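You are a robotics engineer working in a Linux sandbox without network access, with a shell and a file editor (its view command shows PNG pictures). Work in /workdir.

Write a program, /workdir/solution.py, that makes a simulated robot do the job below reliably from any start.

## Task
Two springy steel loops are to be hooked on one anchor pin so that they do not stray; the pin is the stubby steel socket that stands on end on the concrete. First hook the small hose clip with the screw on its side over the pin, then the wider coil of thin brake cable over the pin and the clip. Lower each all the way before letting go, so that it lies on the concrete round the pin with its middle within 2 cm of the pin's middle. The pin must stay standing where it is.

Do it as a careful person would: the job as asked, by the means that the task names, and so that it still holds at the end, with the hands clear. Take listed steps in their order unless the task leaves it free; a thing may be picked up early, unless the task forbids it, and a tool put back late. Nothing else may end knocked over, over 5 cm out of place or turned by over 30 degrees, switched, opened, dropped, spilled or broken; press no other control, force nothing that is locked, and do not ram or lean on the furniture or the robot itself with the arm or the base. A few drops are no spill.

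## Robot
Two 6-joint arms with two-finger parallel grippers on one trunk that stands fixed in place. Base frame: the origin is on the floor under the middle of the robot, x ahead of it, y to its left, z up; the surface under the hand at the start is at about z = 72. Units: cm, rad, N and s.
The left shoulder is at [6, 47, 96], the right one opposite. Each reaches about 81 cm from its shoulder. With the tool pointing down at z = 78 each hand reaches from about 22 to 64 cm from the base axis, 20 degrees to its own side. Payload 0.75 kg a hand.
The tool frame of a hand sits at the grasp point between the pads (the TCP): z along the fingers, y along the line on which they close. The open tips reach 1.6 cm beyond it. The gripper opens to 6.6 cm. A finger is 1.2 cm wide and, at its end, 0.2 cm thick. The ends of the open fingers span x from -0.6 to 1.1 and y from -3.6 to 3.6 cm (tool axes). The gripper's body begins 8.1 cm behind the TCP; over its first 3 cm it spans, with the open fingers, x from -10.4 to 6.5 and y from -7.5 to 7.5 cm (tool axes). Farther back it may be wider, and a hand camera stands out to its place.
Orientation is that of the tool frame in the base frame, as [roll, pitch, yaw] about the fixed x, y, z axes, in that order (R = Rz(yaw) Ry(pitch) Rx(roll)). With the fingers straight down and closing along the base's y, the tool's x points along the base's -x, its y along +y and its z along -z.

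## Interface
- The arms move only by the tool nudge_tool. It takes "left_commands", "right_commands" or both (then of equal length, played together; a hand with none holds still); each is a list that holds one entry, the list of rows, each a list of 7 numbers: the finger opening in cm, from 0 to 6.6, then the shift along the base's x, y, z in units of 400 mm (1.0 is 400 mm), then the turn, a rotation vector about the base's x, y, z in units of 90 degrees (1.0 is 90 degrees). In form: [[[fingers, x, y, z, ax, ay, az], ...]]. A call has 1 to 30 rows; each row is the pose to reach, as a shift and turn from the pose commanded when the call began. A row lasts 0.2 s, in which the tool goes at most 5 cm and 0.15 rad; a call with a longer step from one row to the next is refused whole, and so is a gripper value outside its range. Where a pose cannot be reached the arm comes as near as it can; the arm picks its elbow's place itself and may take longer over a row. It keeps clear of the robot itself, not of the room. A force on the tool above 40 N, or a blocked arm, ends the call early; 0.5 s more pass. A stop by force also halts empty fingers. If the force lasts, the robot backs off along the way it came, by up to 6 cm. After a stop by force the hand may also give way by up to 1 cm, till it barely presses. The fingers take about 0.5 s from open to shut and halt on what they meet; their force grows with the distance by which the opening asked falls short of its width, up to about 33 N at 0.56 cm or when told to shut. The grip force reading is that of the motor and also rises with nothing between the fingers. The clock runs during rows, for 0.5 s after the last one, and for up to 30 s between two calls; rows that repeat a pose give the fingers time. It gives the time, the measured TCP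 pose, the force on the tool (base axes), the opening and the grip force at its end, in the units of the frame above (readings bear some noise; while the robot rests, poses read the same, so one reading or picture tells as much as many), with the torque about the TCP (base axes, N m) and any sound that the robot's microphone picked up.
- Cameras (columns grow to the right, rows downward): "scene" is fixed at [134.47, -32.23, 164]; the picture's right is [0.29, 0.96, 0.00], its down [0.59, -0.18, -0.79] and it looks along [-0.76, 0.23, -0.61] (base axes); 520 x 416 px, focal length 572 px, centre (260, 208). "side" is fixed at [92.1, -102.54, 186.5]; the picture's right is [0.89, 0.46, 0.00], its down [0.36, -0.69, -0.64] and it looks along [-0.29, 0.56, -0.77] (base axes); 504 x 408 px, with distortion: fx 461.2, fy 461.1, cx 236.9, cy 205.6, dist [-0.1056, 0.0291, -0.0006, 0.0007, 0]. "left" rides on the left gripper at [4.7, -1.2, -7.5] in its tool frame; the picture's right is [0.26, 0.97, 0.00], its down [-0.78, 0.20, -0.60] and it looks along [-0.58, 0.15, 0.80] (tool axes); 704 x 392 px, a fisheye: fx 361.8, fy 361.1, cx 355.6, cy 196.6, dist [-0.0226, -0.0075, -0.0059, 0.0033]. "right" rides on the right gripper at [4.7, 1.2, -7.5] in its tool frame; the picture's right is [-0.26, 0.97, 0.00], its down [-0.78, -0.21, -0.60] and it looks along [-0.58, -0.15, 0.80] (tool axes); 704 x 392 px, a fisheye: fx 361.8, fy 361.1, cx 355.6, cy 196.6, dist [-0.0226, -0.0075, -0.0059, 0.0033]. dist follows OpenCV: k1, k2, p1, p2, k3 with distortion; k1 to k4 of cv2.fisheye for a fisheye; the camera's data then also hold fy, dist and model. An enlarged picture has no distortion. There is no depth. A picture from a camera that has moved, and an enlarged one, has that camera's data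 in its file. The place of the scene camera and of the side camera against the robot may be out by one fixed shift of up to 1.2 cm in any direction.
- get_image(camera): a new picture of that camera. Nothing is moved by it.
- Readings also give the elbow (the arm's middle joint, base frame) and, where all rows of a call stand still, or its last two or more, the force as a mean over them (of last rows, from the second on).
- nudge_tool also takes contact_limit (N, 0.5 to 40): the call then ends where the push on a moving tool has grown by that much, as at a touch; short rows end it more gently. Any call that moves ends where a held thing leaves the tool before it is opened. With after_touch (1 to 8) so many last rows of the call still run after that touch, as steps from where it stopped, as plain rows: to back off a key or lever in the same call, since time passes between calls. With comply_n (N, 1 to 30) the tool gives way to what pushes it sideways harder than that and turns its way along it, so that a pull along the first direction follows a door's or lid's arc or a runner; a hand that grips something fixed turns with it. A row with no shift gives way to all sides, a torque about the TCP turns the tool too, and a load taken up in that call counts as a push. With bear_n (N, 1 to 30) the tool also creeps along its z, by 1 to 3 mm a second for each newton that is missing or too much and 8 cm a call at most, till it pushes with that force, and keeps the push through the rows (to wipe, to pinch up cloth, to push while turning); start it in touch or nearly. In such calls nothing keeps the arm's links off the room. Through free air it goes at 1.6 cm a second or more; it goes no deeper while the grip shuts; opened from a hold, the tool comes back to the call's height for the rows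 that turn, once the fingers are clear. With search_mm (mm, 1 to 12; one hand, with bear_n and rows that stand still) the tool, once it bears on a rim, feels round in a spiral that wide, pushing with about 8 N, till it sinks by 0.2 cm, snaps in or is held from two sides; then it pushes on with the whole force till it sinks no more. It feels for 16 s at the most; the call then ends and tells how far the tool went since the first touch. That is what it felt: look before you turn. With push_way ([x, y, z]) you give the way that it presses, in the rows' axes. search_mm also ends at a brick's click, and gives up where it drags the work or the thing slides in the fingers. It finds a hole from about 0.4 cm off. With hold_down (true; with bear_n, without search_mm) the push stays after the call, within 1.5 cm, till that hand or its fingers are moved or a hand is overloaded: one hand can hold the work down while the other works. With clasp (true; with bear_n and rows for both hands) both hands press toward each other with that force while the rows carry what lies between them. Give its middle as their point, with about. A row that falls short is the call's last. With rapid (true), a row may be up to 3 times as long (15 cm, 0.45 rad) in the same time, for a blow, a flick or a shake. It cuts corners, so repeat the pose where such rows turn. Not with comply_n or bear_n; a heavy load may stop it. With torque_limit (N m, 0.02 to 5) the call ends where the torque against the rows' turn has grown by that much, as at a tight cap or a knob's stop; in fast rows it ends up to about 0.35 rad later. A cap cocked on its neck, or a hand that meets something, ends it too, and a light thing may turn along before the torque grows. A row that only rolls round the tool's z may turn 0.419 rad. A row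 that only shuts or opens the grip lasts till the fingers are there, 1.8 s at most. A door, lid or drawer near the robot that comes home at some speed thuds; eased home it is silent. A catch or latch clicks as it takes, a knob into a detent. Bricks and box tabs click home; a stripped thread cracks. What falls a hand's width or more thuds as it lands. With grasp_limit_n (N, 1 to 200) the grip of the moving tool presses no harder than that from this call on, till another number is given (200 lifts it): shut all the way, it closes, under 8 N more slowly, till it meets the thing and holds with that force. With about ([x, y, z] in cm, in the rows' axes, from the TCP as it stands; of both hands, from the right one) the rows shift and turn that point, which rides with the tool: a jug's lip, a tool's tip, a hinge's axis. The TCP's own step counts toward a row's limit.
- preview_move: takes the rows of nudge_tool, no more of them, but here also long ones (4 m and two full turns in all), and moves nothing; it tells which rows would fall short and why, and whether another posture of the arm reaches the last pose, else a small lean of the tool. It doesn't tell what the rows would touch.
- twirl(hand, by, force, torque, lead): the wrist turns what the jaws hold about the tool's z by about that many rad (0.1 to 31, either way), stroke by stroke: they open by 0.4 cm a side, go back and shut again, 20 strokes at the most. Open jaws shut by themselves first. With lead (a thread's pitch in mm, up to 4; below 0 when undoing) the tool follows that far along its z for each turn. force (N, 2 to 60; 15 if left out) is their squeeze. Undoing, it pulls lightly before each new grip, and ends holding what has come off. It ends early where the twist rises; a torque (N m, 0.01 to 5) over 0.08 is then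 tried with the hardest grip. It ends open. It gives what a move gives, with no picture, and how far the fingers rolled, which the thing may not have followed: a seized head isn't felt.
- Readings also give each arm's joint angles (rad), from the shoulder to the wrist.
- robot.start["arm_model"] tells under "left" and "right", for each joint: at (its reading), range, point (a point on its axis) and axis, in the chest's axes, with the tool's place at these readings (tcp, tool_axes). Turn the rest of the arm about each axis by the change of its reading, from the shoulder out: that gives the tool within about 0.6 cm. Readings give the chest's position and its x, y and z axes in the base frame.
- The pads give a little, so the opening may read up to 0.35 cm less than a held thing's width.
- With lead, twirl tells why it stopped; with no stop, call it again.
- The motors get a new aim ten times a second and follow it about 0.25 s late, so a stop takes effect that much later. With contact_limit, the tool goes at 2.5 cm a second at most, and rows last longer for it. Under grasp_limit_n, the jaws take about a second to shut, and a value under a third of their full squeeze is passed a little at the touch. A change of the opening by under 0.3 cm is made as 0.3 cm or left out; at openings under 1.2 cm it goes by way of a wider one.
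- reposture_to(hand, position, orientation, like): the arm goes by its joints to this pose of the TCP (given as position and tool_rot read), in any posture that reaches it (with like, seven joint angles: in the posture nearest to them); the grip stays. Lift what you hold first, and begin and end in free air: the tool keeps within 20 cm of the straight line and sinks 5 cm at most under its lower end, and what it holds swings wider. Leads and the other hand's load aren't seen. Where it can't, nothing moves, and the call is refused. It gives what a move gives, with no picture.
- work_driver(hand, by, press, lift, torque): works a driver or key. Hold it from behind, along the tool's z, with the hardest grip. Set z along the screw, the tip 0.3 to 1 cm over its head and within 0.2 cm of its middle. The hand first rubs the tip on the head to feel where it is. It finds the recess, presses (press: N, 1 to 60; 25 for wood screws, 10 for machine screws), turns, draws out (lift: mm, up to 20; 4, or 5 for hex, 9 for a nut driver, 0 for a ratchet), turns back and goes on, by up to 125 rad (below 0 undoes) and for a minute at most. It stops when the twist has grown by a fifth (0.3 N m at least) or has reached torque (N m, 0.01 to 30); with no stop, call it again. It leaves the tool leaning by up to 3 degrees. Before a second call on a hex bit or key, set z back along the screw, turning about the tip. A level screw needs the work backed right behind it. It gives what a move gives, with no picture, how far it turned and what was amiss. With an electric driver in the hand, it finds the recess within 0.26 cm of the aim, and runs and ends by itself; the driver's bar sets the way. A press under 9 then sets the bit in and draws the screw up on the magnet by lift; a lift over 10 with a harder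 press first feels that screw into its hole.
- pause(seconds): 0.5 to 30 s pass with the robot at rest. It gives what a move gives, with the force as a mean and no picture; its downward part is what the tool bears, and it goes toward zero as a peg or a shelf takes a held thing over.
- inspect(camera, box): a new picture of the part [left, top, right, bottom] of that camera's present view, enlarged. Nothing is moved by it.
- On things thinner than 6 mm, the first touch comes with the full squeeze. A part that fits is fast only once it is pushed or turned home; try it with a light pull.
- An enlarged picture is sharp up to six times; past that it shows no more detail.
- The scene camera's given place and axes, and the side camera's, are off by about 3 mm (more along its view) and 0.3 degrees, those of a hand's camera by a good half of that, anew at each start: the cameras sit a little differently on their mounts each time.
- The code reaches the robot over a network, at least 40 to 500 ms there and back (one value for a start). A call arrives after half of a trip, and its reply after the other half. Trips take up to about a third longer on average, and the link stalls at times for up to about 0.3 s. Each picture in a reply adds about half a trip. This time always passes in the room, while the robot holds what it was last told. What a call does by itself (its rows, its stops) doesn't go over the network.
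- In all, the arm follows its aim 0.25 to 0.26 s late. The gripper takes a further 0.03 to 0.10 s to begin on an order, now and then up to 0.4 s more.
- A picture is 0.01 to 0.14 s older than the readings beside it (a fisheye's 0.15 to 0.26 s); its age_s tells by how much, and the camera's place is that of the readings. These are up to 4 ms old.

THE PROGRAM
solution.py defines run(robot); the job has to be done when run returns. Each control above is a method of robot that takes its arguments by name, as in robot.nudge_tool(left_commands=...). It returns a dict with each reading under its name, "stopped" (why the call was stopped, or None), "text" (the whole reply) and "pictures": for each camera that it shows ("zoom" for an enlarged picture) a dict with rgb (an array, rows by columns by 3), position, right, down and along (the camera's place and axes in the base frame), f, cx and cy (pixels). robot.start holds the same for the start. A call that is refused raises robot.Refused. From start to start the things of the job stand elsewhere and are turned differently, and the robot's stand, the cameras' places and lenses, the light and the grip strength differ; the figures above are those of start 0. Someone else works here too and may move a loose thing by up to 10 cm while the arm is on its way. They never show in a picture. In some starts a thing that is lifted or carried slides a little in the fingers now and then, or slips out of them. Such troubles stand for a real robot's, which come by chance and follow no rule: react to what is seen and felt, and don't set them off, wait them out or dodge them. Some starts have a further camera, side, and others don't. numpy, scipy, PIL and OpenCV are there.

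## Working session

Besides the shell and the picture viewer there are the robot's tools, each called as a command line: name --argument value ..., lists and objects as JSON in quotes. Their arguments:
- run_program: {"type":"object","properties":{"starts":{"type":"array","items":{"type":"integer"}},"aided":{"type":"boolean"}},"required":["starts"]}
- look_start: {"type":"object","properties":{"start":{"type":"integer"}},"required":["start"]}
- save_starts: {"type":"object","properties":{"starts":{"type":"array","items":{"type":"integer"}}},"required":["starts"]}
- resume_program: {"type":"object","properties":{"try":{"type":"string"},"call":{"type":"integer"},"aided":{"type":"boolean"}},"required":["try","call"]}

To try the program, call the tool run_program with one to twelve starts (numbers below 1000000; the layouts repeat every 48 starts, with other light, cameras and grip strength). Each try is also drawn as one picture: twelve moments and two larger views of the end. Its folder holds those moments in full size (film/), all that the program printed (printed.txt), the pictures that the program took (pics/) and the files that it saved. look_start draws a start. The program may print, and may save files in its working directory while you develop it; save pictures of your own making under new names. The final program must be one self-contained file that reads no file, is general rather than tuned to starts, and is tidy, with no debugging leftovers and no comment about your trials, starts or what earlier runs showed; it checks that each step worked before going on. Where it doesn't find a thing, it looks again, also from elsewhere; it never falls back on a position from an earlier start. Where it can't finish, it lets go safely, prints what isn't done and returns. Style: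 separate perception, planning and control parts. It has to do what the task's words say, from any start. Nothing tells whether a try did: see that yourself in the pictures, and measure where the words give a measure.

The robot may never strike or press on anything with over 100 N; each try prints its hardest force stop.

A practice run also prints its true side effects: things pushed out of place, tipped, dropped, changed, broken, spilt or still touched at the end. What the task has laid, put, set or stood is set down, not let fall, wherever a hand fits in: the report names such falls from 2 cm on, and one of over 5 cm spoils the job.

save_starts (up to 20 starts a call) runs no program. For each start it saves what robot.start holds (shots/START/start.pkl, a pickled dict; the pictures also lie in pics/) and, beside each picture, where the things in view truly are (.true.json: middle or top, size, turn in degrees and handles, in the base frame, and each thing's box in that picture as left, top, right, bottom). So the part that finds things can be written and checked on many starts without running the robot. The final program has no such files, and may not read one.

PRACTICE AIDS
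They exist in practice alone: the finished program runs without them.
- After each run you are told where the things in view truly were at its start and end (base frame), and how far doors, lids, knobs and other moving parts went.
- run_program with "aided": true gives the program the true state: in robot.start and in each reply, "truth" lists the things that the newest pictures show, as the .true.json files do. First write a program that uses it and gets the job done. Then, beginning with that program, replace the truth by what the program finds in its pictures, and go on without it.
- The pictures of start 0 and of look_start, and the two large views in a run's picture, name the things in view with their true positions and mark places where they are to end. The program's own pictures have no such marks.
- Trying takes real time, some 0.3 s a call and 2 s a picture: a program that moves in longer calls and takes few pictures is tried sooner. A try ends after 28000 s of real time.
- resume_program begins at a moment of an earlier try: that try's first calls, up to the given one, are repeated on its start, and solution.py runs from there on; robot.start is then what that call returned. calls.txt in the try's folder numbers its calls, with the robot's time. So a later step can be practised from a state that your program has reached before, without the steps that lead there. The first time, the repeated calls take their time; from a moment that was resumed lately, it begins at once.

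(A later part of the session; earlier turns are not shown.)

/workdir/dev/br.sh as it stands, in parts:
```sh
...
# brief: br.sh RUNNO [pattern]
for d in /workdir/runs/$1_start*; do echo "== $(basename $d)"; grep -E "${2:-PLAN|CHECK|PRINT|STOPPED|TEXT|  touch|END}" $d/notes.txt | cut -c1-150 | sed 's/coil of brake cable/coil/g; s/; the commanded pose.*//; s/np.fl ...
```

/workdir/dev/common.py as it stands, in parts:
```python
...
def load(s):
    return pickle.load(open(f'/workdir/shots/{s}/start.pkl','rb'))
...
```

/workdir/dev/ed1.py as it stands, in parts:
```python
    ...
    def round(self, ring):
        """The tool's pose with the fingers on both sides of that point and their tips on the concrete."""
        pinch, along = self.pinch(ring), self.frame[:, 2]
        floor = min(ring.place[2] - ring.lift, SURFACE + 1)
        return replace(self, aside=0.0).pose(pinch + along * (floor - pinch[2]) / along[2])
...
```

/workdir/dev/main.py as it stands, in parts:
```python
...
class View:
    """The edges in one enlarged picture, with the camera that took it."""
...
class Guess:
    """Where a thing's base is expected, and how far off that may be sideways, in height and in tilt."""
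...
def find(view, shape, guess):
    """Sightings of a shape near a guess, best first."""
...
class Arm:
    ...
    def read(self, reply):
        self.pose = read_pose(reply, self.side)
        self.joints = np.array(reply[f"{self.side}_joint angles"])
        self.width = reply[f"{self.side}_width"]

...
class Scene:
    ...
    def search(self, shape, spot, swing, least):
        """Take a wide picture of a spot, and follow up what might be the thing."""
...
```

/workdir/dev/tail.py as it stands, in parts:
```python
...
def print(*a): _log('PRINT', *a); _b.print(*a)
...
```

```bash
cd /workdir; grep -n "PLAN\|PRINT" runs/013_start4/notes.txt | cut -c1-170; cat dev/common.py | head -40; cat dev/plansim.py
```

```text
31: 21 PLAN hose clip left pin [52.77  8.1  72.  ] lean 14.0 yaws [-90. -40.] aside -0.0 open 6.6 lift 0.0 off [0. 0. 0.] cost 1.9 screw 298.0
101: 72 PLAN coil of brake cable right RELAY [36.  0. 72.] lean 0.0 yaws [20. 81.] aside -3.98 open 2.4 lift 0.0 off [0. 0. 0.] cost 1.3 screw 0.0
158:114 PLAN coil of brake cable left pin [52.73  8.05 72.  ] lean 14.0 yaws [-82. -40.] aside -3.98 open 2.4 lift 0.0 off [ 0.9 -0.3  0. ] cost 6.1 screw 0.0
230:167 PRINT Trying the coil of brake cable again: the coil of brake cable is held up on its way down
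240:172 PLAN coil of brake cable left pin [52.72  8.12 72.  ] lean 18.0 yaws [-25. -24.] aside 3.98 open 2.4 lift 0.0 off [ 0.6 -0.9  0. ] cost 7.2 screw 0.0
309:222 PLAN coil of brake cable left pin [52.72  8.11 72.  ] lean 28.0 yaws [-8. -8.] aside 3.98 open 2.4 lift 0.0 off [ 0.6 -0.9  0. ] cost 10.7 screw 0.0
376:270 PLAN coil of brake cable left pin [52.75  8.11 72.  ] lean 21.0 yaws [-16. -16.] aside 3.98 open 2.4 lift 0.0 off [ 0.6 -0.9  0. ] cost 10.6 screw 0.0
406:293 PRINT Trying the coil of brake cable again: the fingers missed the coil of brake cable
414:297 PLAN coil of brake cable left pin [52.74  8.1  72.  ] lean 28.0 yaws [-72.   8.] aside -3.98 open 1.6 lift 0.0 off [ 0.6 -0.3  0. ] cost 18.0 screw 0.0
484:348 PRINT Both loops lie round the pin.
import pickle, json, glob, os, numpy as np
def load(s):
    return pickle.load(open(f'/workdir/shots/{s}/start.pkl','rb'))
def truth(s):
    T={}
    for f in glob.glob(f'/workdir/shots/{s}/pics/*.true.json'):
        cam=os.path.basename(f).split('_')[1].split('.')[0]
        for t in json.load(open(f))['things']:
            T.setdefault(t['name'],dict(t,boxes={}))
            if 'box' in t: T[t['name']]['boxes'][cam]=t['box']
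    return T
def mont(ims,cols):
    h=max(i.shape[0] for i in ims); w=max(i.shape[1] for i in ims)
    rows=(len(ims)+cols-1)//cols
    M=np.zeros((rows*h,cols*w,3),np.uint8)
    for k,i in enumerate(ims):
        if i.ndim==2: i=np.dstack([i]*3)
        M[k//cols*h:k//cols*h+i.shape[0],k%cols*w:k%cols*w+i.shape[1]]=i
    return M
from scipy.spatial.transform import Rotation as Rot
def project(p,X):
    X=np.asarray(X,float); R=np.array([p['right'],p['down'],p['along']])
    c=(X-np.array(p['position']))@R.T
    x,y,z=c[...,0],c[...,1],c[...,2]
    fy=p.get('fy',p['f'])
    if p.get('model')=='fisheye':
        r=np.hypot(x,y)+1e-12; th=np.arctan2(r,z); k=p['dist']
        td=th*(1+k[0]*th**2+k[1]*th**4+k[2]*th**6+k[3]*th**8)
        u,v=x/r*td,y/r*td
    else:
        u,v=x/z,y/z
        if p.get('model')=='radial':
            k=p['dist']; r2=u*u+v*v; g=1+k[0]*r2+k[1]*r2**2+k[4]*r2**3
            u,v=u*g+2*k[2]*u*v+k[3]*(r2+2*u*u), v*g+k[2]*(r2+2*v*v)+2*k[3]*u*v
    return np.stack([p['cx']+p['f']*u,p['cy']+fy*v],-1)
import cv2
def scatter(x,y,c=None,W=260,H=200,title=''):
    im=np.full((H,W,3),255,np.uint8); x=np.asarray(x,float); y=np.asarray(y,float)
    x0,x1,y0,y1=x.min(),x.max(),y.min(),y.max()
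    fx=lambda v:int(10+(v-x0)/(x1-x0+1e-9)*(W-20)); fy=lambda v:int(H-10-(v-y0)/(y1-y0+1e-9)*(H-30))
from common import *
import main as M, time, sys
np.set_printoptions(precision=1,suppress=True,linewidth=200)
def boxdist(t,P):
    c=np.array(t['centre']); d=(P-c)@M.turn(M.UP*np.radians(t['yaw'])); h=np.array(t['size'])/2
    if t['name']=='open tin': return np.maximum(np.hypot(d[:,0],d[:,1])-4.2,P[:,2]-79.5).min()
    return np.maximum(np.linalg.norm(np.maximum(np.abs(d[:,:2])-h[:2],0),axis=1),P[:,2]-t['foot_top_z'][1]).min()
T0=truth(0); seen={}
for s in range(48):
    st=load(s); T=truth(s); ch={h:M.Chain(st,h) for h in ('left','right')}
    if s==0: print(ch['left'].span,ch['left'].hand_length,ch['left'].least_rise*10)
    def S(shape,n): c=np.array(T[n]['centre']); c[2]=72; return M.Sighting(shape,c,np.eye(3),1,np.radians(T[n]['yaw']-90))
    try: clip,coil,pin=S(M.CLIP,'hose clip'),S(M.COIL,'coiled brake cable'),S(M.PIN,'socket')
    except KeyError as e: print(s,'missing',e); continue
    line='%2d D%.0f'%(s,min(M.apart(pin.place,c.shoulder) for c in ch.values())); t=time.time()
    for ring,others in ((clip,[coil,pin]),(coil,[clip,pin])):
        for k in range(3):
            p=M.plan_transfer(ch,ring,pin,others); gaps=[]
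            for stc,pl,op in ((p.pick,ring.place,p.pick.opening),(p.drop,p.goal,1.4 if ring is coil else 6)):
                po=stc.pose(pl); P=po.position+np.vstack([M.hand_outline(op),[[x,y,-8.4] for x in(-2.5,2.5) for y in (-7.6,0,7.6)]])@po.frame.T
                gaps.append(min(boxdist(t_,P) for n,t_ in T.items() if 'size' in t_ and 'centre' in t_ and n not in('hose clip','coiled brake cable','socket')))
            po=p.drop.pose(p.goal); hc=M.clearance(po.position+M.hand_outline(1.4)@po.frame.T,M.posts_near(others,p.goal))
            sw=[np.degrees(a.yaw-ch[p.side].bearing(b)) for a,b in((p.pick,ring.place),(p.drop,p.goal))]
            line+=' | %s%s L%2.0f sw%3.0f%4.0f o%.1f c%.1f cl%.1f'%(p.side[0],'' if p.on_pin else ' RELAY%s'%p.goal[:2].astype(int),np.degrees(p.pick.lean),*sw,p.pick.opening,p.cost,min(gaps))
            if ring is clip and abs(p.pick.aside)>0.1: line+=' SCREW'
            ring.place=p.goal+p.drop.offset; ring.screw+=p.drop.yaw-p.pick.yaw
            if p.on_pin: break
        if ring is coil: line+=' off%.1f hand%.1f ring%.1f'%(np.linalg.norm(p.drop.offset),hc,M.posts_gap(coil.posts(),clip.posts()))
    print(line,'%.0fs'%(time.time()-t))
```

```bash
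cd /workdir; sed -n '158,232p' runs/013_start4/notes.txt | cut -c1-160 | sed 's/coil of brake cable/coil/g' | sed -n '1,8p;38,80p'; grep -n "CHECK" runs/013_start4/notes.txt | cut -c1-150 | sed 's/np.float64//'
```

```text
114 PLAN coil left pin [52.73  8.05 72.  ] lean 14.0 yaws [-82. -40.] aside -3.98 open 2.4 lift 0.0 off [ 0.9 -0.3  0. ] cost 6.1 screw 0.0
114 > survey
115 l to [49.11  6.57 80.76] err [ 0.18 -0.18  0.29] [-0.4 -0.3 -0.1] q [0.85 1.08 0.96] F [-13.2, 11.9, 3.1] w 1.62 
116 l to [56.11 10.87 78.76] err [-0.02  0.08  0.07] [-0.1 -0.2 -0.2] q [0.99 0.9  1.01] F [-15.4, 9.7, 3.9] w 1.62 
117   find pin g [52.73  8.05 72.  ] 1.4 -> [0.82] [ 0.35 -0.01  0.44] [-1.  3.] true err [-0.04 -0.5   0.43] tilt 0 
118 l to [56.09 10.95 81.62] err [ 0.11  0.06 -0.24] [0.3 0.3 0. ] q [0.96 0.87 1.07] F [-0.4, -0.5, -8.7] w 1.62 
118 > pick
119 l to [39.27  3.23 81.76] err [ 0.02 -0.04 -0.04] [-0.2  0.1  0.1] q [0.71 1.33 0.89] F [15.3, -18.1, -4.9] w 2.41 
141 > line_up
142 l to [56.59 10.6  79.05] err [ 0.04 -0.    0.06] [-0.4 -0.  -0.1] q [1.02 0.83 1.04] F [-25.0, 17.2, 2.3] w 0.56 
143   find pin g [53.09  8.03 72.44] 0.7 -> [0.83] [ 0.01 -0.    0.01] [-1.  3.] true err [-0.03 -0.5   0.45] tilt 0 
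143 > check_hold
144   find coil g [54.15  7.47 77.37] 0.8 -> [0.68] [-0.16  0.17 -0.08] [ 6. -1.] true err [-0.29 -0.27  0.2 ] tilt 1 
144   held [ 0.57 -3.95  1.75] [ 6. -1.]
145 l to [56.64 10.6  78.33] err [ 0.3  -0.13  0.18] [-0.5 -0.4  0.1] q [1.04 0.81 1.04] F [7.4, -5.8, 3.5] w 0.56 
146 l to [56.64 10.6  78.33] err [-0.09  0.16 -0.29] [0.2 0.5 0.1] q [1.03 0.83 1.04] F [28.5, -20.2, -7.9] w 0.56 
147 l to [56.64 10.6  78.33] err [-0.1   0.13 -0.23] [0.3 0.3 0. ] q [1.03 0.83 1.04] F [13.8, -8.5, -8.6] w 0.56 
147 > set_down 
147 > touch  
148 l to [56.64 10.6  77.93] err [-0.24  0.04 -0.28] [0.3 0.  0.1] q [1.03 0.85 1.02] F [0.7, -0.4, 0.9] w 0.56 
149 l to [56.64 10.6  77.63] err [-0.11 -0.06  0.36] [-0.1  0.1 -0. ] q [1.03 0.84 1.03] F [-23.0, 15.3, 4.3] w 0.56 
150 l to [56.64 10.6  77.33] err [ 0.15 -0.14  0.53] [-0.3 -0.4  0. ] q [1.04 0.83 1.02] F [-13.8, 9.1, 4.6] w 0.56 
151   touch 2.93
151 > back_out
152 l to [39.99  1.21 77.97] err [-0.15  0.11 -0.02] [-0.1  0.1  0.1] q [0.84 1.23 0.87] F [16.1, -19.2, -7.3] w 0.56 
152 > set_down 
152 > touch  
153 l to [39.99  1.21 76.97] err [ 0.   -0.18  0.28] [ 0.  -0.1 -0.3] q [0.86 1.21 0.86] F [-12.5, 15.4, 4.5] w 0.56 
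154 l to [39.99  1.21 76.67] err [ 0.02 -0.14  0.16] [-0.1 -0.1 -0.3] q [0.87 1.21 0.85] F [0.5, -2.0, 5.1] w 0.56 
155 l to [39.99  1.21 76.37] err [ 0.05 -0.09  0.33] [ 0.  -0.2 -0.2] q [0.87 1.21 0.85] F [2.5, -2.7, 6.2] w 0.56 
156 l to [39.99  1.21 76.07] err [ 0.06 -0.1   0.24] [ 0.  -0.2 -0.1] q [0.88 1.21 0.85] F [2.3, -2.9, 5.6] w 0.56 
157 l to [39.99  1.21 75.37] err [ 0.05 -0.02  0.27] [ 0.1 -0.2 -0. ] q [0.89 1.22 0.83] F [1.1, -2.8, 5.6] w 0.56 
158 l to [39.99  1.21 74.77] err [0.08 0.03 0.18] [ 0.2 -0.2  0.1] q [0.9  1.22 0.82] F [1.7, -3.2, 4.7] w 0.56 
159 l to [39.99  1.21 74.47] err [0.06 0.05 0.23] [ 0.1 -0.2 -0. ] q [0.91 1.22 0.81] F [2.5, -3.2, 4.7] w 0.56 
160 l to [39.99  1.21 74.22] err [ 0.05 -0.14  0.33] [-0.2 -0.  -0. ] q [0.91 1.21 0.81] F [-12.8, 14.0, 6.5] w 0.56 
161 l to [39.99  1.21 73.97] err [ 0.09 -0.07  0.23] [-0.2 -0.1 -0.2] q [0.92 1.21 0.81] F [1.6, -3.5, 5.3] w 0.56 
162 l to [39.99  1.21 73.72] err [ 0.09 -0.05  0.23] [-0.1 -0.1 -0.1] q [0.92 1.21 0.8 ] F [3.0, -3.1, 7.4] w 0.56 
163 l to [39.99  1.21 73.47] err [ 0.1  -0.07  0.47] [-0.2 -0.2 -0.1] q [0.92 1.21 0.8 ] F [1.3, -0.2, 11.3] w 0.56 
164 l to [39.99  1.21 73.22] err [ 0.3  -0.3   0.77] [-0.6 -0.4 -0.1] q [0.93 1.2  0.8 ] F [-12.7, 16.8, 8.9] w 0.56 
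165   touch 0.02
165 > fingers 
166   width 1.46 0.0
167 l to [40.28  0.84 80.62] err [ 0.06 -0.07  0.06] [ 0.3  0.2 -0.2] q [0.81 1.18 0.95] F [0.0, 0.4, -9.5] w 1.46 
167 PRINT Trying the coil again: the coil is held up on its way down
167 > look_closely pin  
168 l to [49.15  9.04 82.54] err [ 0.   -0.01  0.3 ] [-0.1 -0.3  0.1] q [0.95 0.81 1.38] F [-22.8, 19.3, 0.8] w 6.56 
96: 69 CHECK hose clip True [ 0.32 -0.61  0.  ] gap []
154:112 CHECK hose clip True [ 0.31 -0.54  0.  ] gap []
235:170 CHECK hose clip True [ 0.31 -0.61  0.  ] gap []
307:222 CHECK hose clip True [ 0.35 -0.62  0.  ] gap []
308:222 CHECK coil of brake cable False [ 1.15 -1.56  0.  ] gap [(0.32)]
374:270 CHECK hose clip True [ 0.31 -0.61  0.  ] gap []
375:270 CHECK coil of brake cable False [ 0.98 -1.41  0.  ] gap [(0.5)]
413:297 CHECK hose clip True [ 0.3  -0.59  0.  ] gap []
482:348 CHECK hose clip True [ 0.45 -0.18  0.  ] gap []
483:348 CHECK coil of brake cable True [ 1.17 -0.5   0.  ] gap [(0.76)]
```

```bash
cd /workdir; cat > dev/dry.py <<'EOF'
import glob,re,sys,numpy as np
np.set_printoptions(precision=2,suppress=True,linewidth=200)
for d in sorted(sum([glob.glob(f'/workdir/runs/{r}_start*') for r in sys.argv[1:]],[])):
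    L=open(d+'/notes.txt').read().split('\n'); st=None; a=None; plan=''
    for l in L:
        if 'PLAN' in l: plan=re.sub(r' pin \[.*?\]','',l[9:]).replace('coil of brake cable','coil').replace('hose clip','clip')[:40]
        if l[4:6]=='> ':
            n=l.split()[2]
            if n in('survey','line_up','pick','carry','set_down','look_closely'): st=n
        m=re.search(r'find pin g \[(.*?)\] \S+ -> \[(.*?)\] \[(.*?)\] \[(.*?)\](?: true err \[(.*?)\])?',l)
        if m:
            f=lambda k:np.array(m.group(k).replace(',',' ').split(),float) if m.group(k) else None
            if st=='survey': a=(f(2)[0],f(5))
            if st=='line_up': print(d[-7:],plan,'| survey',a[0],a[1],'second',f(2)[0],'diff',f(3))
EOF
python dev/dry.py 013
```

```text
start20 clip left lean 32.0 yaws [ 14. -49.] asi | survey 0.89 [-0.11 -0.18  0.23] second 0.42 diff [0.02 0.06 0.09]
start20 coil left lean 32.0 yaws [ -9. -81.] asi | survey 0.77 [-0.35  0.06  0.11] second 0.74 diff [-0.01  0.01  0.02]
start20 coil left lean 35.0 yaws [-49. -81.] asi | survey 0.72 [-0.39  0.03  0.11] second 0.7 diff [0.04 0.02 0.01]
start21 clip left lean 18.0 yaws [ 16. -39.] asi | survey 0.87 [0.22 0.33 0.26] second 0.65 diff [ 0.    0.03 -0.03]
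start21 coil left lean 21.0 yaws [-88. -39.] asi | survey 0.84 [0.27 0.44 0.07] second 0.77 diff [ 0.08 -0.02 -0.03]
start32 clip left lean 35.0 yaws [-29. -28.] asi | survey 0.9 [ 0.01  0.78 -0.32] second 0.41 diff [0.07 0.01 0.1 ]
start32 coil right lean 28.0 yaws [-30.  51.] as | survey 0.86 [0.41 0.19 0.16] second 0.86 diff [-0.05 -0.09 -0.09]
start33 clip left lean 0.0 yaws [-87. -56.] asid | survey 0.85 [-0.1   0.57  0.27] second 0.74 diff [ 0.02 -0.02 -0.01]
start33 coil right lean 0.0 yaws [  0. 119.] asi | survey 0.8 [0.32 0.64 0.13] second 0.57 diff [-0.04 -0.09 -0.03]
_start4 clip left lean 14.0 yaws [-90. -40.] asi | survey 0.8 [-0.11 -0.59  0.31] second 0.64 diff [0.01 0.02 0.02]
_start4 coil left lean 14.0 yaws [-82. -40.] asi | survey 0.82 [-0.04 -0.5   0.43] second 0.83 diff [ 0.01 -0.    0.01]
_start4 coil left lean 18.0 yaws [-25. -24.] asi | survey 0.85 [-0.21 -0.66  0.11] second 0.82 diff [ 0.05  0.07 -0.08]
_start4 coil left lean 28.0 yaws [-8. -8.] aside | survey 0.85 [-0.33 -0.55 -0.02] second 0.76 diff [-0.02  0.03  0.06]
_start4 coil left lean 28.0 yaws [-72.   8.] asi | survey 0.8 [-0.49 -0.5   0.19] second 0.77 diff [ 0.01  0.01 -0.03]
start42 clip left lean 24.0 yaws [ 10. -65.] asi | survey 0.82 [-0.02  0.35 -0.23] second 0.43 diff [ 0.12  0.1  -0.02]
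start42 coil left lean 24.0 yaws [-103.  -25.] a | survey 0.81 [ 0.1   0.9  -0.27] second 0.79 diff [-0.02 -0.05 -0.  ]
_start6 clip left lean 21.0 yaws [-103.  -37.] a | survey 0.88 [ 0.28  0.33 -0.29] second 0.59 diff [-0.02 -0.06  0.03]
_start6 coil left lean 21.0 yaws [-76. -37.] asi | survey 0.83 [ 0.45  0.27 -0.07] second 0.78 diff [-0.01 -0.05 -0.02]
```

```bash
cd /workdir; cat > dev/land.py <<'EOF'
import glob,re,sys,numpy as np
np.set_printoptions(precision=2,suppress=True,linewidth=200,sign=' ',floatmode='fixed')
V=lambda s:np.array(s.replace(',',' ').split(),float)
R=[]
for d in sorted(sum([glob.glob(f'/workdir/runs/{r}_start*') for r in sys.argv[1:]],[])):
    L=open(d+'/notes.txt').read().split('\n'); st=None; c=None
    for l in L:
        if 'PLAN' in l:
            c=dict(name='clip' if 'hose' in l else 'coil',side=re.search('left|right',l).group(0)[0],pin=' pin ' in l,lean=float(re.search(r'lean (\S+)',l).group(1)),yaw=V(re.search(r'yaws \[(.*?)\]',l).group(1))[1],off=V(re.search(r'off \[(.*?)\]',l).group(1))[:2],errs=[])
        if c is None: continue
        if l[4:6]=='> ' and l.split()[2] in('survey','line_up','pick','carry','set_down','look_closely','back_out','fingers'): st=l.split()[2]
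        if 'PRINT' in l: c=None; continue
        m=re.search(r'find pin g \[(.*?)\] \S+ -> \[(.*?)\] \[(.*?)\] \[(.*?)\]',l)
        if m and st in('survey',): c['axis']=V(m.group(4))
        m=re.search(r' to \[(.*?)\] err \[(.*?)\]',l)
        if m and st=='set_down': c['errs'].append(V(m.group(2)))
        if '  touch' in l and st=='set_down': c['touch']=float(l.split()[-1])
        if 'CHECK' in l and c['pin'] and ('hose' in l)==(c['name']=='clip'):
            e=V(re.search(r'\[(.*?)\]',l).group(1))[:2]-c['off']; E=np.array(c['errs'])
            a=-np.radians(c.get('axis',np.zeros(2)))*6
            print(d[-7:],c['name'],c['side'],'L%2.0f y%4.0f'%(c['lean'],c['yaw']),'off',c['off'],'land',e,'| axis',a,'last',E[-1,:2],'rest',e-a-E[-1,:2],'max@pin %.2f'%np.linalg.norm(E[:4,:2],axis=1).max(),'t',c['touch']); R.append(np.r_[e,a,E[-1,:2]]); c=None
R=np.array(R); rms=lambda x:np.sqrt((x**2).sum(1).mean())
print('rms land',rms(R[:,:2]),'-axis',rms(R[:,:2]-R[:,2:4]),'-last',rms(R[:,:2]-R[:,4:]),'-both',rms(R[:,:2]-R[:,2:4]-R[:,4:]))
EOF
python dev/land.py 013
```

```text
start20 clip l L32 y -49 off [ 0.00  0.00] land [ 0.56 -0.37] | axis [-0.10 -0.10] last [ 0.25 -0.23] rest [ 0.41 -0.04] max@pin 0.23 t -0.15
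start20 coil l L32 y -81 off [ 0.30 -0.90] land [ 0.92 -0.31] | axis [-0.10 -0.00] last [ 0.29 -0.18] rest [ 0.73 -0.13] max@pin 0.30 t -0.08
start20 coil l L35 y -81 off [ 0.30 -0.90] land [ 0.10  0.02] | axis [-0.21 -0.00] last [ 0.15  0.05] rest [ 0.16 -0.03] max@pin 0.24 t 0.18
start21 clip l L18 y -39 off [ 0.00  0.00] land [-0.02 -0.35] | axis [-0.10 -0.10] last [ 0.13 -0.21] rest [-0.05 -0.04] max@pin 0.30 t -0.13
start21 coil l L21 y -39 off [ 0.00 -0.90] land [ 0.32 -0.30] | axis [-0.10 -0.10] last [ 0.31 -0.24] rest [ 0.11  0.04] max@pin 0.16 t 0.12
start32 clip l L35 y -28 off [ 0.00  0.00] land [-0.00 -0.28] | axis [-0.21 -0.10] last [ 0.23 -0.24] rest [-0.02  0.06] max@pin 0.10 t -0.06
start32 coil r L28 y  51 off [ 0.00  0.30] land [ 0.73 -0.51] | axis [ 0.31 -0.42] last [ 0.27  0.13] rest [ 0.15 -0.22] max@pin 0.15 t -0.82
start33 clip l L 0 y -56 off [ 0.00  0.00] land [ 0.03 -0.08] | axis [-0.10  0.00] last [ 0.24 -0.17] rest [-0.11  0.09] max@pin 0.20 t -0.3
start33 coil r L 0 y 119 off [ 0.00 -0.60] land [ 0.55  0.11] | axis [ 0.42 -0.10] last [ 0.15  0.35] rest [-0.02 -0.14] max@pin 0.16 t -0.5
_start4 clip l L14 y -40 off [ 0.00  0.00] land [ 0.32 -0.61] | axis [ 0.10 -0.31] last [ 0.18 -0.28] rest [ 0.04 -0.02] max@pin 0.14 t -0.01
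_start4 coil l L18 y -24 off [ 0.60 -0.90] land [ 0.55 -0.66] | axis [ 0.10 -0.21] last [ 0.28 -0.37] rest [ 0.17 -0.08] max@pin 0.20 t 0.1
_start4 coil l L28 y  -8 off [ 0.60 -0.90] land [ 0.38 -0.51] | axis [ 0.00 -0.21] last [ 0.28 -0.21] rest [ 0.10 -0.09] max@pin 0.34 t 0.2
_start4 coil l L28 y   8 off [ 0.60 -0.30] land [ 0.57 -0.20] | axis [ 0.00 -0.21] last [ 0.22 -0.31] rest [ 0.35  0.32] max@pin 0.16 t -0.23
start42 clip l L24 y -65 off [ 0.00  0.00] land [-0.07 -0.18] | axis [-0.31 -0.00] last [ 0.27 -0.12] rest [-0.03 -0.06] max@pin 0.12 t -0.1
start42 coil l L24 y -25 off [ 0.30 -0.60] land [ 0.26 -0.14] | axis [-0.10  0.10] last [ 0.09 -0.17] rest [ 0.27 -0.07] max@pin 0.20 t -0.4
_start6 clip l L21 y -37 off [ 0.00  0.00] land [ 0.28 -0.01] | axis [ 0.10  0.31] last [ 0.17 -0.22] rest [ 0.01 -0.10] max@pin 0.20 t -0.07
_start6 coil l L21 y -37 off [ 0.30 -0.60] land [ 0.75 -0.27] | axis [ 0.10  0.31] last [ 0.18 -0.27] rest [ 0.47 -0.31] max@pin 0.30 t -0.37
rms land 0.5806892456383189 -axis 0.5234094716684313 -last 0.389146879876541 -both 0.30455074862882264
```

```bash
cd /workdir; sed -n '376,407p' runs/013_start4/notes.txt | cut -c1-160 | sed 's/coil of brake cable/coil/g'; echo; grep -n "PLAN\|PRINT\|CHECK coil" runs/013_start20/notes.txt | cut -c1-150; grep -B14 "fingers missed" runs/013_start20/notes.txt | cut -c1-160 | sed 's/coil of brake cable/coil/g'; grep -B3 -A2 "robot's body" runs/0*/notes.txt | cut -c1-200
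```

```text
270 PLAN coil left pin [52.75  8.11 72.  ] lean 21.0 yaws [-16. -16.] aside 3.98 open 2.4 lift 0.0 off [ 0.6 -0.9  0. ] cost 10.6 screw 0.0
270 > survey
271 l to [52.34  2.96 80.8 ] err [0.04 0.02 0.15] [-0.2 -0.  -0.3] q [1.01 0.81 1.01] F [-16.2, 17.0, 3.6] w 1.6 
272 l to [51.98  3.46 78.8 ] err [-0.06 -0.09 -0.16] [ 0.4  0.2 -0. ] q [1.02 0.86 0.96] F [4.1, -4.1, 4.9] w 1.6 
273   find pin g [52.75  8.11 72.  ] 1.4 -> [0.83] [ 0.1  -0.21  0.03] [-1.  2.] true err [-0.26 -0.65  0.02] tilt 0 
274 l to [51.92  3.37 81.6 ] err [-0.07 -0.09  0.03] [-0.   0.1 -0.3] q [0.98 0.84 1.02] F [-0.7, 0.7, -8.4] w 1.6 
274 > pick
275 l to [49.42  3.8  81.8 ] err [-0.05 -0.15  0.03] [0.1 0.1 0. ] q [0.88 1.03 0.94] F [20.0, -22.0, -4.2] w 2.4 
276 l to [49.42  3.8  78.  ] err [ 0.05 -0.03  0.34] [-0.2 -0.1 -0.2] q [0.93 1.06 0.85] F [2.7, -3.9, 5.2] w 2.4 
277   find coil g [53.73  6.7  72.  ] 1.5 -> [0.78] [ 0.19 -0.19 -0.01] [-1.  0.] true err [-0.19 -0.69 -0.01] tilt 0 
278 l to [52.53  2.77 77.39] err [-0.08 -0.02  0.12] [ 0.   0.1 -0. ] q [1.08 0.79 0.97] F [-22.2, 22.0, 3.1] w 2.4 
279 l to [52.53  2.77 75.69] err [ 0.12 -0.03  0.09] [ 0.3 -0.2 -0.2] q [1.12 0.77 0.95] F [-17.9, 20.5, 7.3] w 2.4 
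280   find coil g [53.92  6.51 71.99] 0.5 -> [0.74] [ 0.   0.1 -0.1] [0. 1.] true err [-0.18 -0.59 -0.11] tilt 0 
281 l to [52.53  2.87 75.19] err [-0.1   0.13 -0.32] [0.4 0.1 0. ] q [1.12 0.8  0.93] F [6.5, -8.8, 2.2] w 2.4 
282 l to [52.53  2.87 75.19] err [ 0.17 -0.22  0.37] [-0.4 -0.5  0. ] q [1.11 0.79 0.93] F [14.0, -16.6, -8.6] w 2.4 
283 l to [52.53  2.87 75.19] err [-0.07  0.06  0.03] [ 0.1 -0.1  0. ] q [1.11 0.8  0.92] F [21.3, -24.2, -8.8] w 2.4 
283 > touch  
284 l to [52.53  2.87 74.69] err [ 0.05 -0.07  0.18] [-0.2 -0.3 -0. ] q [1.12 0.79 0.91] F [-19.3, 20.7, 6.0] w 2.4 
285 l to [52.53  2.87 74.19] err [ 0.01 -0.06  0.11] [-0.1 -0.2 -0.1] q [1.13 0.79 0.91] F [-19.8, 19.9, 7.2] w 2.4 
286 l to [52.53  2.87 73.94] err [ 0.08 -0.14  0.16] [-0.3 -0.3  0. ] q [1.14 0.79 0.9 ] F [-20.5, 23.3, 6.0] w 2.4 
287 l to [52.53  2.87 73.69] err [ 0.05 -0.11  0.32] [-0.4 -0.2  0.1] q [1.14 0.79 0.9 ] F [-17.3, 18.3, 5.5] w 2.4 
288 l to [52.53  2.87 73.44] err [ 0.15 -0.22  0.55] [-0.6 -0.3 -0. ] q [1.15 0.78 0.9 ] F [1.0, -1.2, 5.6] w 2.4 
289   touch 0.3
289 > fingers 
290   width 0.0 26.1
290 > back_out
290 > fingers 
291   width 1.39 0.1
292 l to [52.85  2.35 80.6 ] err [ 0.02 -0.03 -0.16] [ 0.1  0.2 -0. ] q [1.04 0.76 1.  ] F [0.1, 0.4, -10.0] w 1.39 
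293 l to [52.87  2.32 80.6 ] err [ 0.05 -0.04  0.16] [-0.3 -0.2 -0.1] q [1.03 0.77 1.  ] F [24.9, -27.4, -5.9] w 1.39 
293 PRINT Trying the coil again: the fingers missed the coil
293 > look_closely pin  

26: 19 PLAN hose clip left pin [57.73  2.44 72.  ] lean 32.0 yaws [ 14. -49.] aside -0.0 open 6.6 lift 0.0 off [0. 0. 0.] cost 5.8 screw 346.0
97: 71 PLAN coil of brake cable left pin [57.67  2.4  72.  ] lean 28.0 yaws [-103.  -65.] aside 3.98 open 2.4 lift 0.0 off [ 0.3 -0.9  0. ] cost 8.7 s
143:103 PRINT Trying the coil of brake cable again: stopped in row 6 (left hand): the held thing left the tool; the commanded pose is now the measured
150:107 PLAN coil of brake cable left RELAY [36.  0. 72.] lean 28.0 yaws [-60.  -9.] aside 3.98 open 2.4 lift 1.4 off [0. 0. 0.] cost 4.9 screw 0.0
176:127 PRINT Trying the coil of brake cable again: the fingers missed the coil of brake cable
183:131 PLAN coil of brake cable right RELAY [36.  0. 72.] lean 28.0 yaws [84.  9.] aside -3.98 open 2.4 lift 1.6 off [0. 0. 0.] cost 6.8 screw 0.0
241:174 PLAN coil of brake cable left pin [57.68  2.47 72.  ] lean 32.0 yaws [ -9. -81.] aside 3.98 open 2.4 lift 0.0 off [ 0.3 -0.9  0. ] cost 10.6 s
309:224 CHECK coil of brake cable False [ 1.22 -1.21  0.  ] gap [np.float64(0.59)]
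310:224 PLAN coil of brake cable left pin [57.63  2.51 72.  ] lean 35.0 yaws [-49. -81.] aside 3.98 open 1.6 lift 0.0 off [ 0.3 -0.9  0. ] cost 22.1 s
380:276 CHECK coil of brake cable True [ 0.4  -0.88  0.  ] gap [np.float64(0.63)]
381:276 PRINT Both loops lie round the pin.
117 l to [50.68 -1.37 74.4 ] err [ 0.02  0.02 -0.07] [-0.  -0.   0.1] q [1.1  0.9  0.68] F [4.8, -4.5, 4.7] w 2.41 
118 l to [50.68 -1.37 74.15] err [ 0.1  -0.08 -0.06] [ 0.  -0.1  0. ] q [1.11 0.89 0.68] F [-20.3, 19.5, 5.3] w 2.41 
119 l to [50.68 -1.37 73.9 ] err [ 0.12 -0.06  0.02] [-0.1 -0.2  0. ] q [1.11 0.89 0.67] F [8.1, -6.7, 4.5] w 2.41 
120 l to [50.68 -1.37 73.65] err [ 0.15 -0.05  0.25] [-0.4 -0.1  0.1] q [1.11 0.89 0.67] F [7.8, -5.8, 11.5] w 2.41 
121 l to [50.68 -1.37 73.4 ] err [ 0.16 -0.05  0.5 ] [-0.5 -0.2  0.2] q [1.11 0.9  0.67] F [10.4, -7.5, 10.8] w 2.45 
122 l to [50.68 -1.37 73.15] err [ 0.32 -0.2   0.77] [-0.4 -0.5  0.1] q [1.12 0.88 0.67] F [-19.4, 23.0, 12.6] w 2.41 
123   touch 0.02
123 > fingers 
124   width 0.0 15.0
124 > back_out
124 > fingers 
125   width 1.39 0.1
126 l to [51.35 -1.94 80.54] err [ 0.04  0.06 -0.16] [-0.1  0.1  0.1] q [1.01 0.86 0.78] F [1.0, -2.3, -8.6] w 1.39 
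127 l to [51.39 -1.88 80.54] err [ 0.01 -0.04  0.01] [-0.1 -0.1  0. ] q [1.01 0.86 0.78] F [3.6, -3.9, -8.7] w 1.39 
127 PRINT Trying the coil again: the fingers missed the coil
runs/013_start42/notes.txt- 19 r to [31.6  -8.22 96.73] err [ 0.06 -0.04 -0.32] [-0.   0.1  0.1] q [0.59 1.04 1.77] F [-9.9, -15.4, -3.6] w 6.59 
runs/013_start42/notes.txt- 20   find coil of brake cable g [36. -8. 72.] 8 -> [0.32] [-14.52   2.07   1.15] [-1. -0.] true err [-27.92  12.97   1.15] tilt 0 
runs/013_start42/notes.txt- 20 > look_closely coil of brake cable  
runs/013_start42/notes.txt: 21 TEXT right hand out of reach, approached as far as the arm can: row 7 (row 7: the arm would meet the robot's body; short by 1.2 cm and 0.017 rad)
runs/013_start42/notes.txt- 21 r to [19.89 -6.   83.04] err [ 1.65 -0.2   1.83] [-0.2  0.1 -2.3] q [0.61 1.42 1.38] F [1.7, 4.1, 6.6] w 6.59 
runs/013_start42/notes.txt- 22   find coil of brake cable g [21.48 -5.93 72.  ] 2 -> [0.22, 0.19] [-0.65 -4.04 -0.93] [ 1. -0.] true err [-28.57   8.93  -0.93] tilt 0 
```

```bash
cd /workdir; cat > dev/easel.py <<'EOF'
import glob,re,sys,numpy as np
np.set_printoptions(precision=2,suppress=True,linewidth=200,sign=' ',floatmode='fixed')
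V=lambda s:np.array(s.replace(',',' ').split(),float)
for d in sorted(sum([glob.glob(f'/workdir/runs/{r}_start*') for r in sys.argv[1:]],[])):
    if d.endswith('26'): continue
    L=open(d+'/notes.txt').read().split('\n'); last=None; pend=False; st=''
    for l in L:
        if l[4:6]=='> ' and l.split()[2] in('pick','set_down'): st=l.split()[2]
        m=re.search(r'(\w) to \[(.*?)\] err \[(.*?)\].* q \[(.*?)\] F \[(.*?)\]',l)
        if m:
            g,e=V(m.group(2)),V(m.group(3))
            if pend: print(d[-7:],l[:4],st[:4],m.group(1),'t',t,'last',last[1],'F',last[3],'then',(g-last[0]-last[1])[:2],'q',last[2],w); pend=False
            last=(g,e,V(m.group(4)),V(m.group(5)).round())
        if '  touch' in l and '>' not in l: pend=True; t=l.split()[-1]; w=''
        if '  width' in l and pend and not w: w=l[6:]
EOF
python dev/easel.py 013 | cut -c1-170
```

```text
start20  41  pick l t -0.16 last [ 0.02 -0.15  0.59] F [-12.00  13.00  19.00] then [-0.03  0.04] q [ 0.78  1.62  0.77] width 3.94 12.9
start20  65  set_ l t -0.15 last [ 0.25 -0.23  0.85] F [-20.00  16.00  13.00] then [ 0.25 -0.22] q [ 1.15  0.83  0.61] width 5.44 0.1
start20  94  pick l t 0.15 last [ 0.13 -0.04  0.65] F [-4.00  8.00 14.00] then [-0.04  0.02] q [ 0.98  1.16  0.77] width 0.58 19.8
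start20 126  pick l t 0.02 last [ 0.32 -0.20  0.77] F [-19.00  23.00  13.00] then [ 0.35 -0.37] q [ 1.12  0.88  0.67] width 0.0 15.0
start20 150  pick r t -0.17 last [ 0.28  0.10  0.58] F [-24.00 -22.00  12.00] then [ 0.07  0.05] q [ 1.16  0.81  0.85] width 0.71 20.3
start20 167  set_ r t 0.27 last [-0.13  0.26  0.52] F [-4.00 -7.00 12.00] then [-0.08  0.08] q [ 0.95  1.20  0.80] width 1.6 0.1
start20 195  pick l t 0.08 last [-0.05 -0.30  0.58] F [-2.00 -2.00 13.00] then [ 0.01  0.07] q [ 0.98  1.18  0.80] width 0.58 19.8
start20 220  set_ l t -0.08 last [ 0.29 -0.18  0.67] F [-21.00  16.00  12.00] then [ 0.38 -0.10] q [ 1.21  0.73  0.81] width 1.5 0.0
start20 245  pick l t 0.09 last [ 0.11 -0.06  0.59] F [-20.00  20.00   9.00] then [-0.01 -0.01] q [ 1.15  0.87  0.52] width 0.58 20.3
start20 272  set_ l t 0.18 last [ 0.15  0.05  0.68] F [-20.00  15.00  12.00] then [ 0.05  0.03] q [ 1.16  0.83  0.77] width 1.5 0.1
start21  56  pick l t -0.06 last [ 0.17 -0.04  0.69] F [-11.00   6.00  24.00] then [-0.05  0.08] q [ 0.58  1.99  0.75] width 4.9 15.8
start21  87  pick l t -0.08 last [ 0.16 -0.10  0.67] F [-7.00  2.00 21.00] then [-0.00 -0.00] q [ 0.58  1.97  0.46] width 4.09 14.1
start21 113  set_ l t -0.13 last [ 0.13 -0.21  0.62] F [ 12.00 -11.00  10.00] then [ 0.10  0.14] q [ 1.09  0.87  0.86] width 5.57 0.1
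start21 141  pick l t 0.17 last [ 0.15 -0.16  0.67] F [-15.00  22.00   8.00] then [ 0.05 -0.03] q [ 1.07  0.92  0.84] width 0.64 33.1
start21 163  set_ l t 0.12 last [ 0.31 -0.24  0.62] F [-1.00  2.00 10.00] then [-0.02  0.02] q [ 1.09  0.90  0.77] width 1.54 0.0
start32  56  pick l t 0.0 last [ 0.29 -0.22  0.50] F [ 11.00 -10.00   8.00] then [-0.01  0.00] q [ 1.16  0.85  0.52] width 4.83 16.0
start32  81  set_ l t -0.06 last [ 0.23 -0.24  0.69] F [-17.00  18.00  10.00] then [-0.00  0.00] q [ 1.19  0.79  0.59] width 6.33 0.1
start32 109  pick r t -0.21 last [ 0.02  0.10  0.54] F [-4.00 -2.00 15.00] then [-0.03 -0.03] q [ 0.80  1.54  0.87] width 0.69 32.7
start32 136  set_ r t -0.82 last [ 0.27  0.13  0.68] F [-21.00 -22.00  10.00] then [-0.01  0.03] q [ 1.16  0.79  0.69] width 1.47 0.0
start33  48  pick l t -0.22 last [ 0.08 -0.04  0.53] F [-25.00  14.00  16.00] then [-0.01 -0.01] q [ 0.95  1.14  1.05] width 4.09 15.8
start33  73  set_ l t -0.3 last [ 0.24 -0.17  0.70] F [-1.00  2.00 13.00] then [-0.05  0.06] q [ 0.82  1.42  0.89] width 5.58 0.1
start33 102  pick r t -0.28 last [ 0.11  0.10  0.72] F [-2.00 -2.00 22.00] then [-0.01  0.01] q [ 0.61  1.86  0.66] width 0.56 26.0
start33 127  set_ r t -0.5 last [ 0.15  0.35  0.75] F [ -7.00 -11.00  13.00] then [-0.06  0.08] q [ 1.05  0.93  1.14] width 1.36 0.2
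_start4  43  pick l t -0.03 last [ 0.21 -0.09  0.72] F [-11.00  13.00  14.00] then [ 0.00 -0.01] q [ 0.88  1.30  0.79] width 3.93 16.3
_start4  66  set_ l t -0.01 last [ 0.18 -0.28  0.74] F [-17.00  13.00  12.00] then [-0.00 -0.05] q [ 1.07  0.90  0.91] width 5.42 0.1
_start4  87  pick r t 0.28 last [ 0.17  0.12  0.53] F [  6.00   4.00  16.00] then [-0.01 -0.00] q [ 0.73  1.59  0.81] width 0.73 33.0
_start4 107  set_ r t -0.34 last [ 0.16  0.16  0.66] F [ -8.00 -16.00  12.00] then [ 0.02  0.13] q [ 0.98  1.08  1.08] width 1.53 0.1
_start4 137  pick l t -0.19 last [ 0.10 -0.03  0.56] F [ 4.00 -3.00 16.00] then [ 0.00  0.02] q [ 0.92  1.22  0.79] width 0.56 33.1
_start4 152  set_ l t 2.93 last [ 0.15 -0.14  0.53] F [-14.00   9.00   5.00] then [-16.80  -9.25] q [ 1.04  0.83  1.02] 
_start4 167  set_ l t 0.02 last [ 0.30 -0.30  0.77] F [-13.00  17.00   9.00] then [-0.01 -0.07] q [ 0.93  1.20  0.80] width 1.46 0.0
_start4 193  pick l t 0.24 last [ 0.08 -0.20  0.74] F [-7.00 10.00 14.00] then [ 0.02  0.02] q [ 0.93  1.21  0.77] width 0.54 33.2
_start4 218  set_ l t 0.1 last [ 0.28 -0.37  1.10] F [-3.00  0.00  8.00] then [ 0.00 -0.02] q [ 1.12  0.81  0.90] width 1.45 0.1
_start4 244  pick l t 0.25 last [ 0.12 -0.08  0.50] F [-12.00  15.00  10.00] then [ 0.04  0.04] q [ 1.13  0.85  0.82] width 0.7 32.9
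_start4 266  set_ l t 0.2 last [ 0.28 -0.21  0.70] F [-15.00  17.00  13.00] then [ 0.22 -0.24] q [ 1.11  0.89  0.80] width 1.6 0.1
_start4 292  pick l t 0.3 last [ 0.15 -0.22  0.55] F [ 1.00 -1.00  6.00] then [ 0.17 -0.30] q [ 1.15  0.78  0.90] width 0.0 26.1
_start4 320  pick l t -0.03 last [ 0.21 -0.09  0.72] F [-24.00  15.00  12.00] then [-0.01  0.01] q [ 1.12  0.85  0.83] width 0.66 33.2
_start4 344  set_ l t -0.23 last [ 0.22 -0.31  0.52] F [-14.00  15.00   8.00] then [ 0.02 -0.14] q [ 0.95  1.23  0.73] width 1.45 0.2
start42  61  pick l t 0.24 last [-0.02 -0.04  0.74] F [-16.00   9.00  12.00] then [-0.03  0.03] q [ 1.11  0.87  0.89] width 3.95 14.9
start42  85  set_ l t -0.1 last [ 0.27 -0.12  0.65] F [-21.00  17.00  10.00] then [ 0.06  0.10] q [ 1.05  0.99  0.72] width 5.45 0.1
start42 113  pick r t 0.03 last [-0.26 -0.25  0.53] F [-1.00 -1.00 14.00] then [-0.20 -0.18] q [ 0.87  1.31  0.92] width 0.71 21.8
start42 148  pick r t -0.01 last [-0.02 -0.06  0.74] F [-22.00 -22.00  18.00] then [-0.01 -0.01] q [ 0.87  1.31  0.97] width 0.74 22.0
start42 166  set_ r t 0.03 last [ 0.17  0.22  0.53] F [ 11.00  19.00  11.00] then [-0.19  0.03] q [ 0.98  1.08  1.07] width 1.48 0.1
start42 193  pick l t 0.13 last [ 0.04 -0.20  0.63] F [-1.00 -3.00 15.00] then [-0.01  0.03] q [ 0.96  1.17  0.79] width 0.57 21.8
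start42 226  pick l t 0.43 last [ 0.17 -0.10  0.68] F [-9.00 10.00 13.00] then [-0.05  0.01] q [ 0.92  1.27  0.80] width 0.59 21.9
start42 253  set_ l t -0.4 last [ 0.09 -0.17  0.60] F [-21.00  23.00  10.00] then [ 0.00 -0.04] q [ 1.18  0.74  0.83] width 1.37 0.0
_start6  42  pick l t 0.11 last [ 0.04 -0.06  0.61] F [  6.00   0.00  18.00] then [-0.02  0.00] q [ 0.74  1.64  0.77] width 4.06 13.9
_start6  65  set_ l t -0.07 last [ 0.17 -0.22  0.68] F [-12.00   8.00  12.00] then [-0.08 -0.15] q [ 1.09  0.90  0.78] width 5.58 0.1
_start6  88  pick r t 0.06 last [ 0.01  0.02  0.56] F [-2.00 -2.00 16.00] then [-0.00 -0.01] q [ 0.79  1.46  0.89] width 0.55 32.5
_start6 116  pick r t 0.11 last [ 0.06  0.18  0.61] F [-3.00 -3.00 17.00] then [-0.01 -0.00] q [ 0.79  1.47  0.87] width 0.55 33.0
_start6 151  pick l t -0.05 last [ 0.39 -0.20  0.70] F [-0.00  4.00 11.00] then [-0.02 -0.04] q [ 1.15  0.87  0.59] width 0.55 32.9
_start6 186  pick l t -0.02 last [ 0.05 -0.01  0.73] F [-13.00  13.00  10.00] then [-0.02 -0.00] q [ 1.07  0.95  0.82] width 0.66 32.8
_start6 214  set_ l t -0.37 last [ 0.18 -0.27  0.63] F [ 8.00 -7.00  6.00] then [ 0.14 -0.17] q [ 1.14  0.80  0.82] width 1.4 0.0
```

```bash
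cd /workdir/dev; cat > fallen_t.py <<'EOF'
import pickle,glob,numpy as np,main as M
S={s.name:s for s in (M.CLIP,M.COIL)}
for d in sorted(glob.glob('/workdir/runs/01[123]_start*/fits.pkl')):
    for f in pickle.load(open(d,'rb')):
        g=f['guess']
        if g['tilt']>.3 and g['wide']==2 and f['truth'] and f['merit']>S[f['shape']].sure:
            v=M.View(f['pic']); t=M.find(v,S[f['shape']],M.Guess(g['place'],2,1))
            print(d[14:25],f['n'],f['shape'][:4],'true tilt',f['truth']['tilt'],'loose %.2f'%f['merit'],'tight %.2f slope %.2f'%((t[0].merit,t[0].slope) if t else (0,0)))
EOF
python fallen_t.py
```

```text
011_start12 14 hose true tilt 0 loose 0.51 tight 0.77 slope 0.02
011_start12 32 hose true tilt 0 loose 0.49 tight 0.79 slope 0.00
012_start41 204 coil true tilt 19 loose 0.96 tight 0.96 slope 0.01
012_start44 114 hose true tilt 44 loose 0.67 tight 0.18 slope 0.08
012_start44 183 hose true tilt 44 loose 0.67 tight 0.20 slope 0.10
012_start44 255 hose true tilt 0 loose 0.51 tight 0.81 slope 0.04
013_start20 107 coil true tilt 21 loose 0.95 tight 0.84 slope 0.24
013_start20 131 coil true tilt 21 loose 0.90 tight 0.77 slope 0.23
013_start26 63 hose true tilt 0 loose 0.59 tight 0.84 slope 0.03
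013_start26 84 hose true tilt 0 loose 0.55 tight 0.78 slope 0.03
013_start26 92 hose true tilt 0 loose 0.56 tight 0.85 slope 0.03
```

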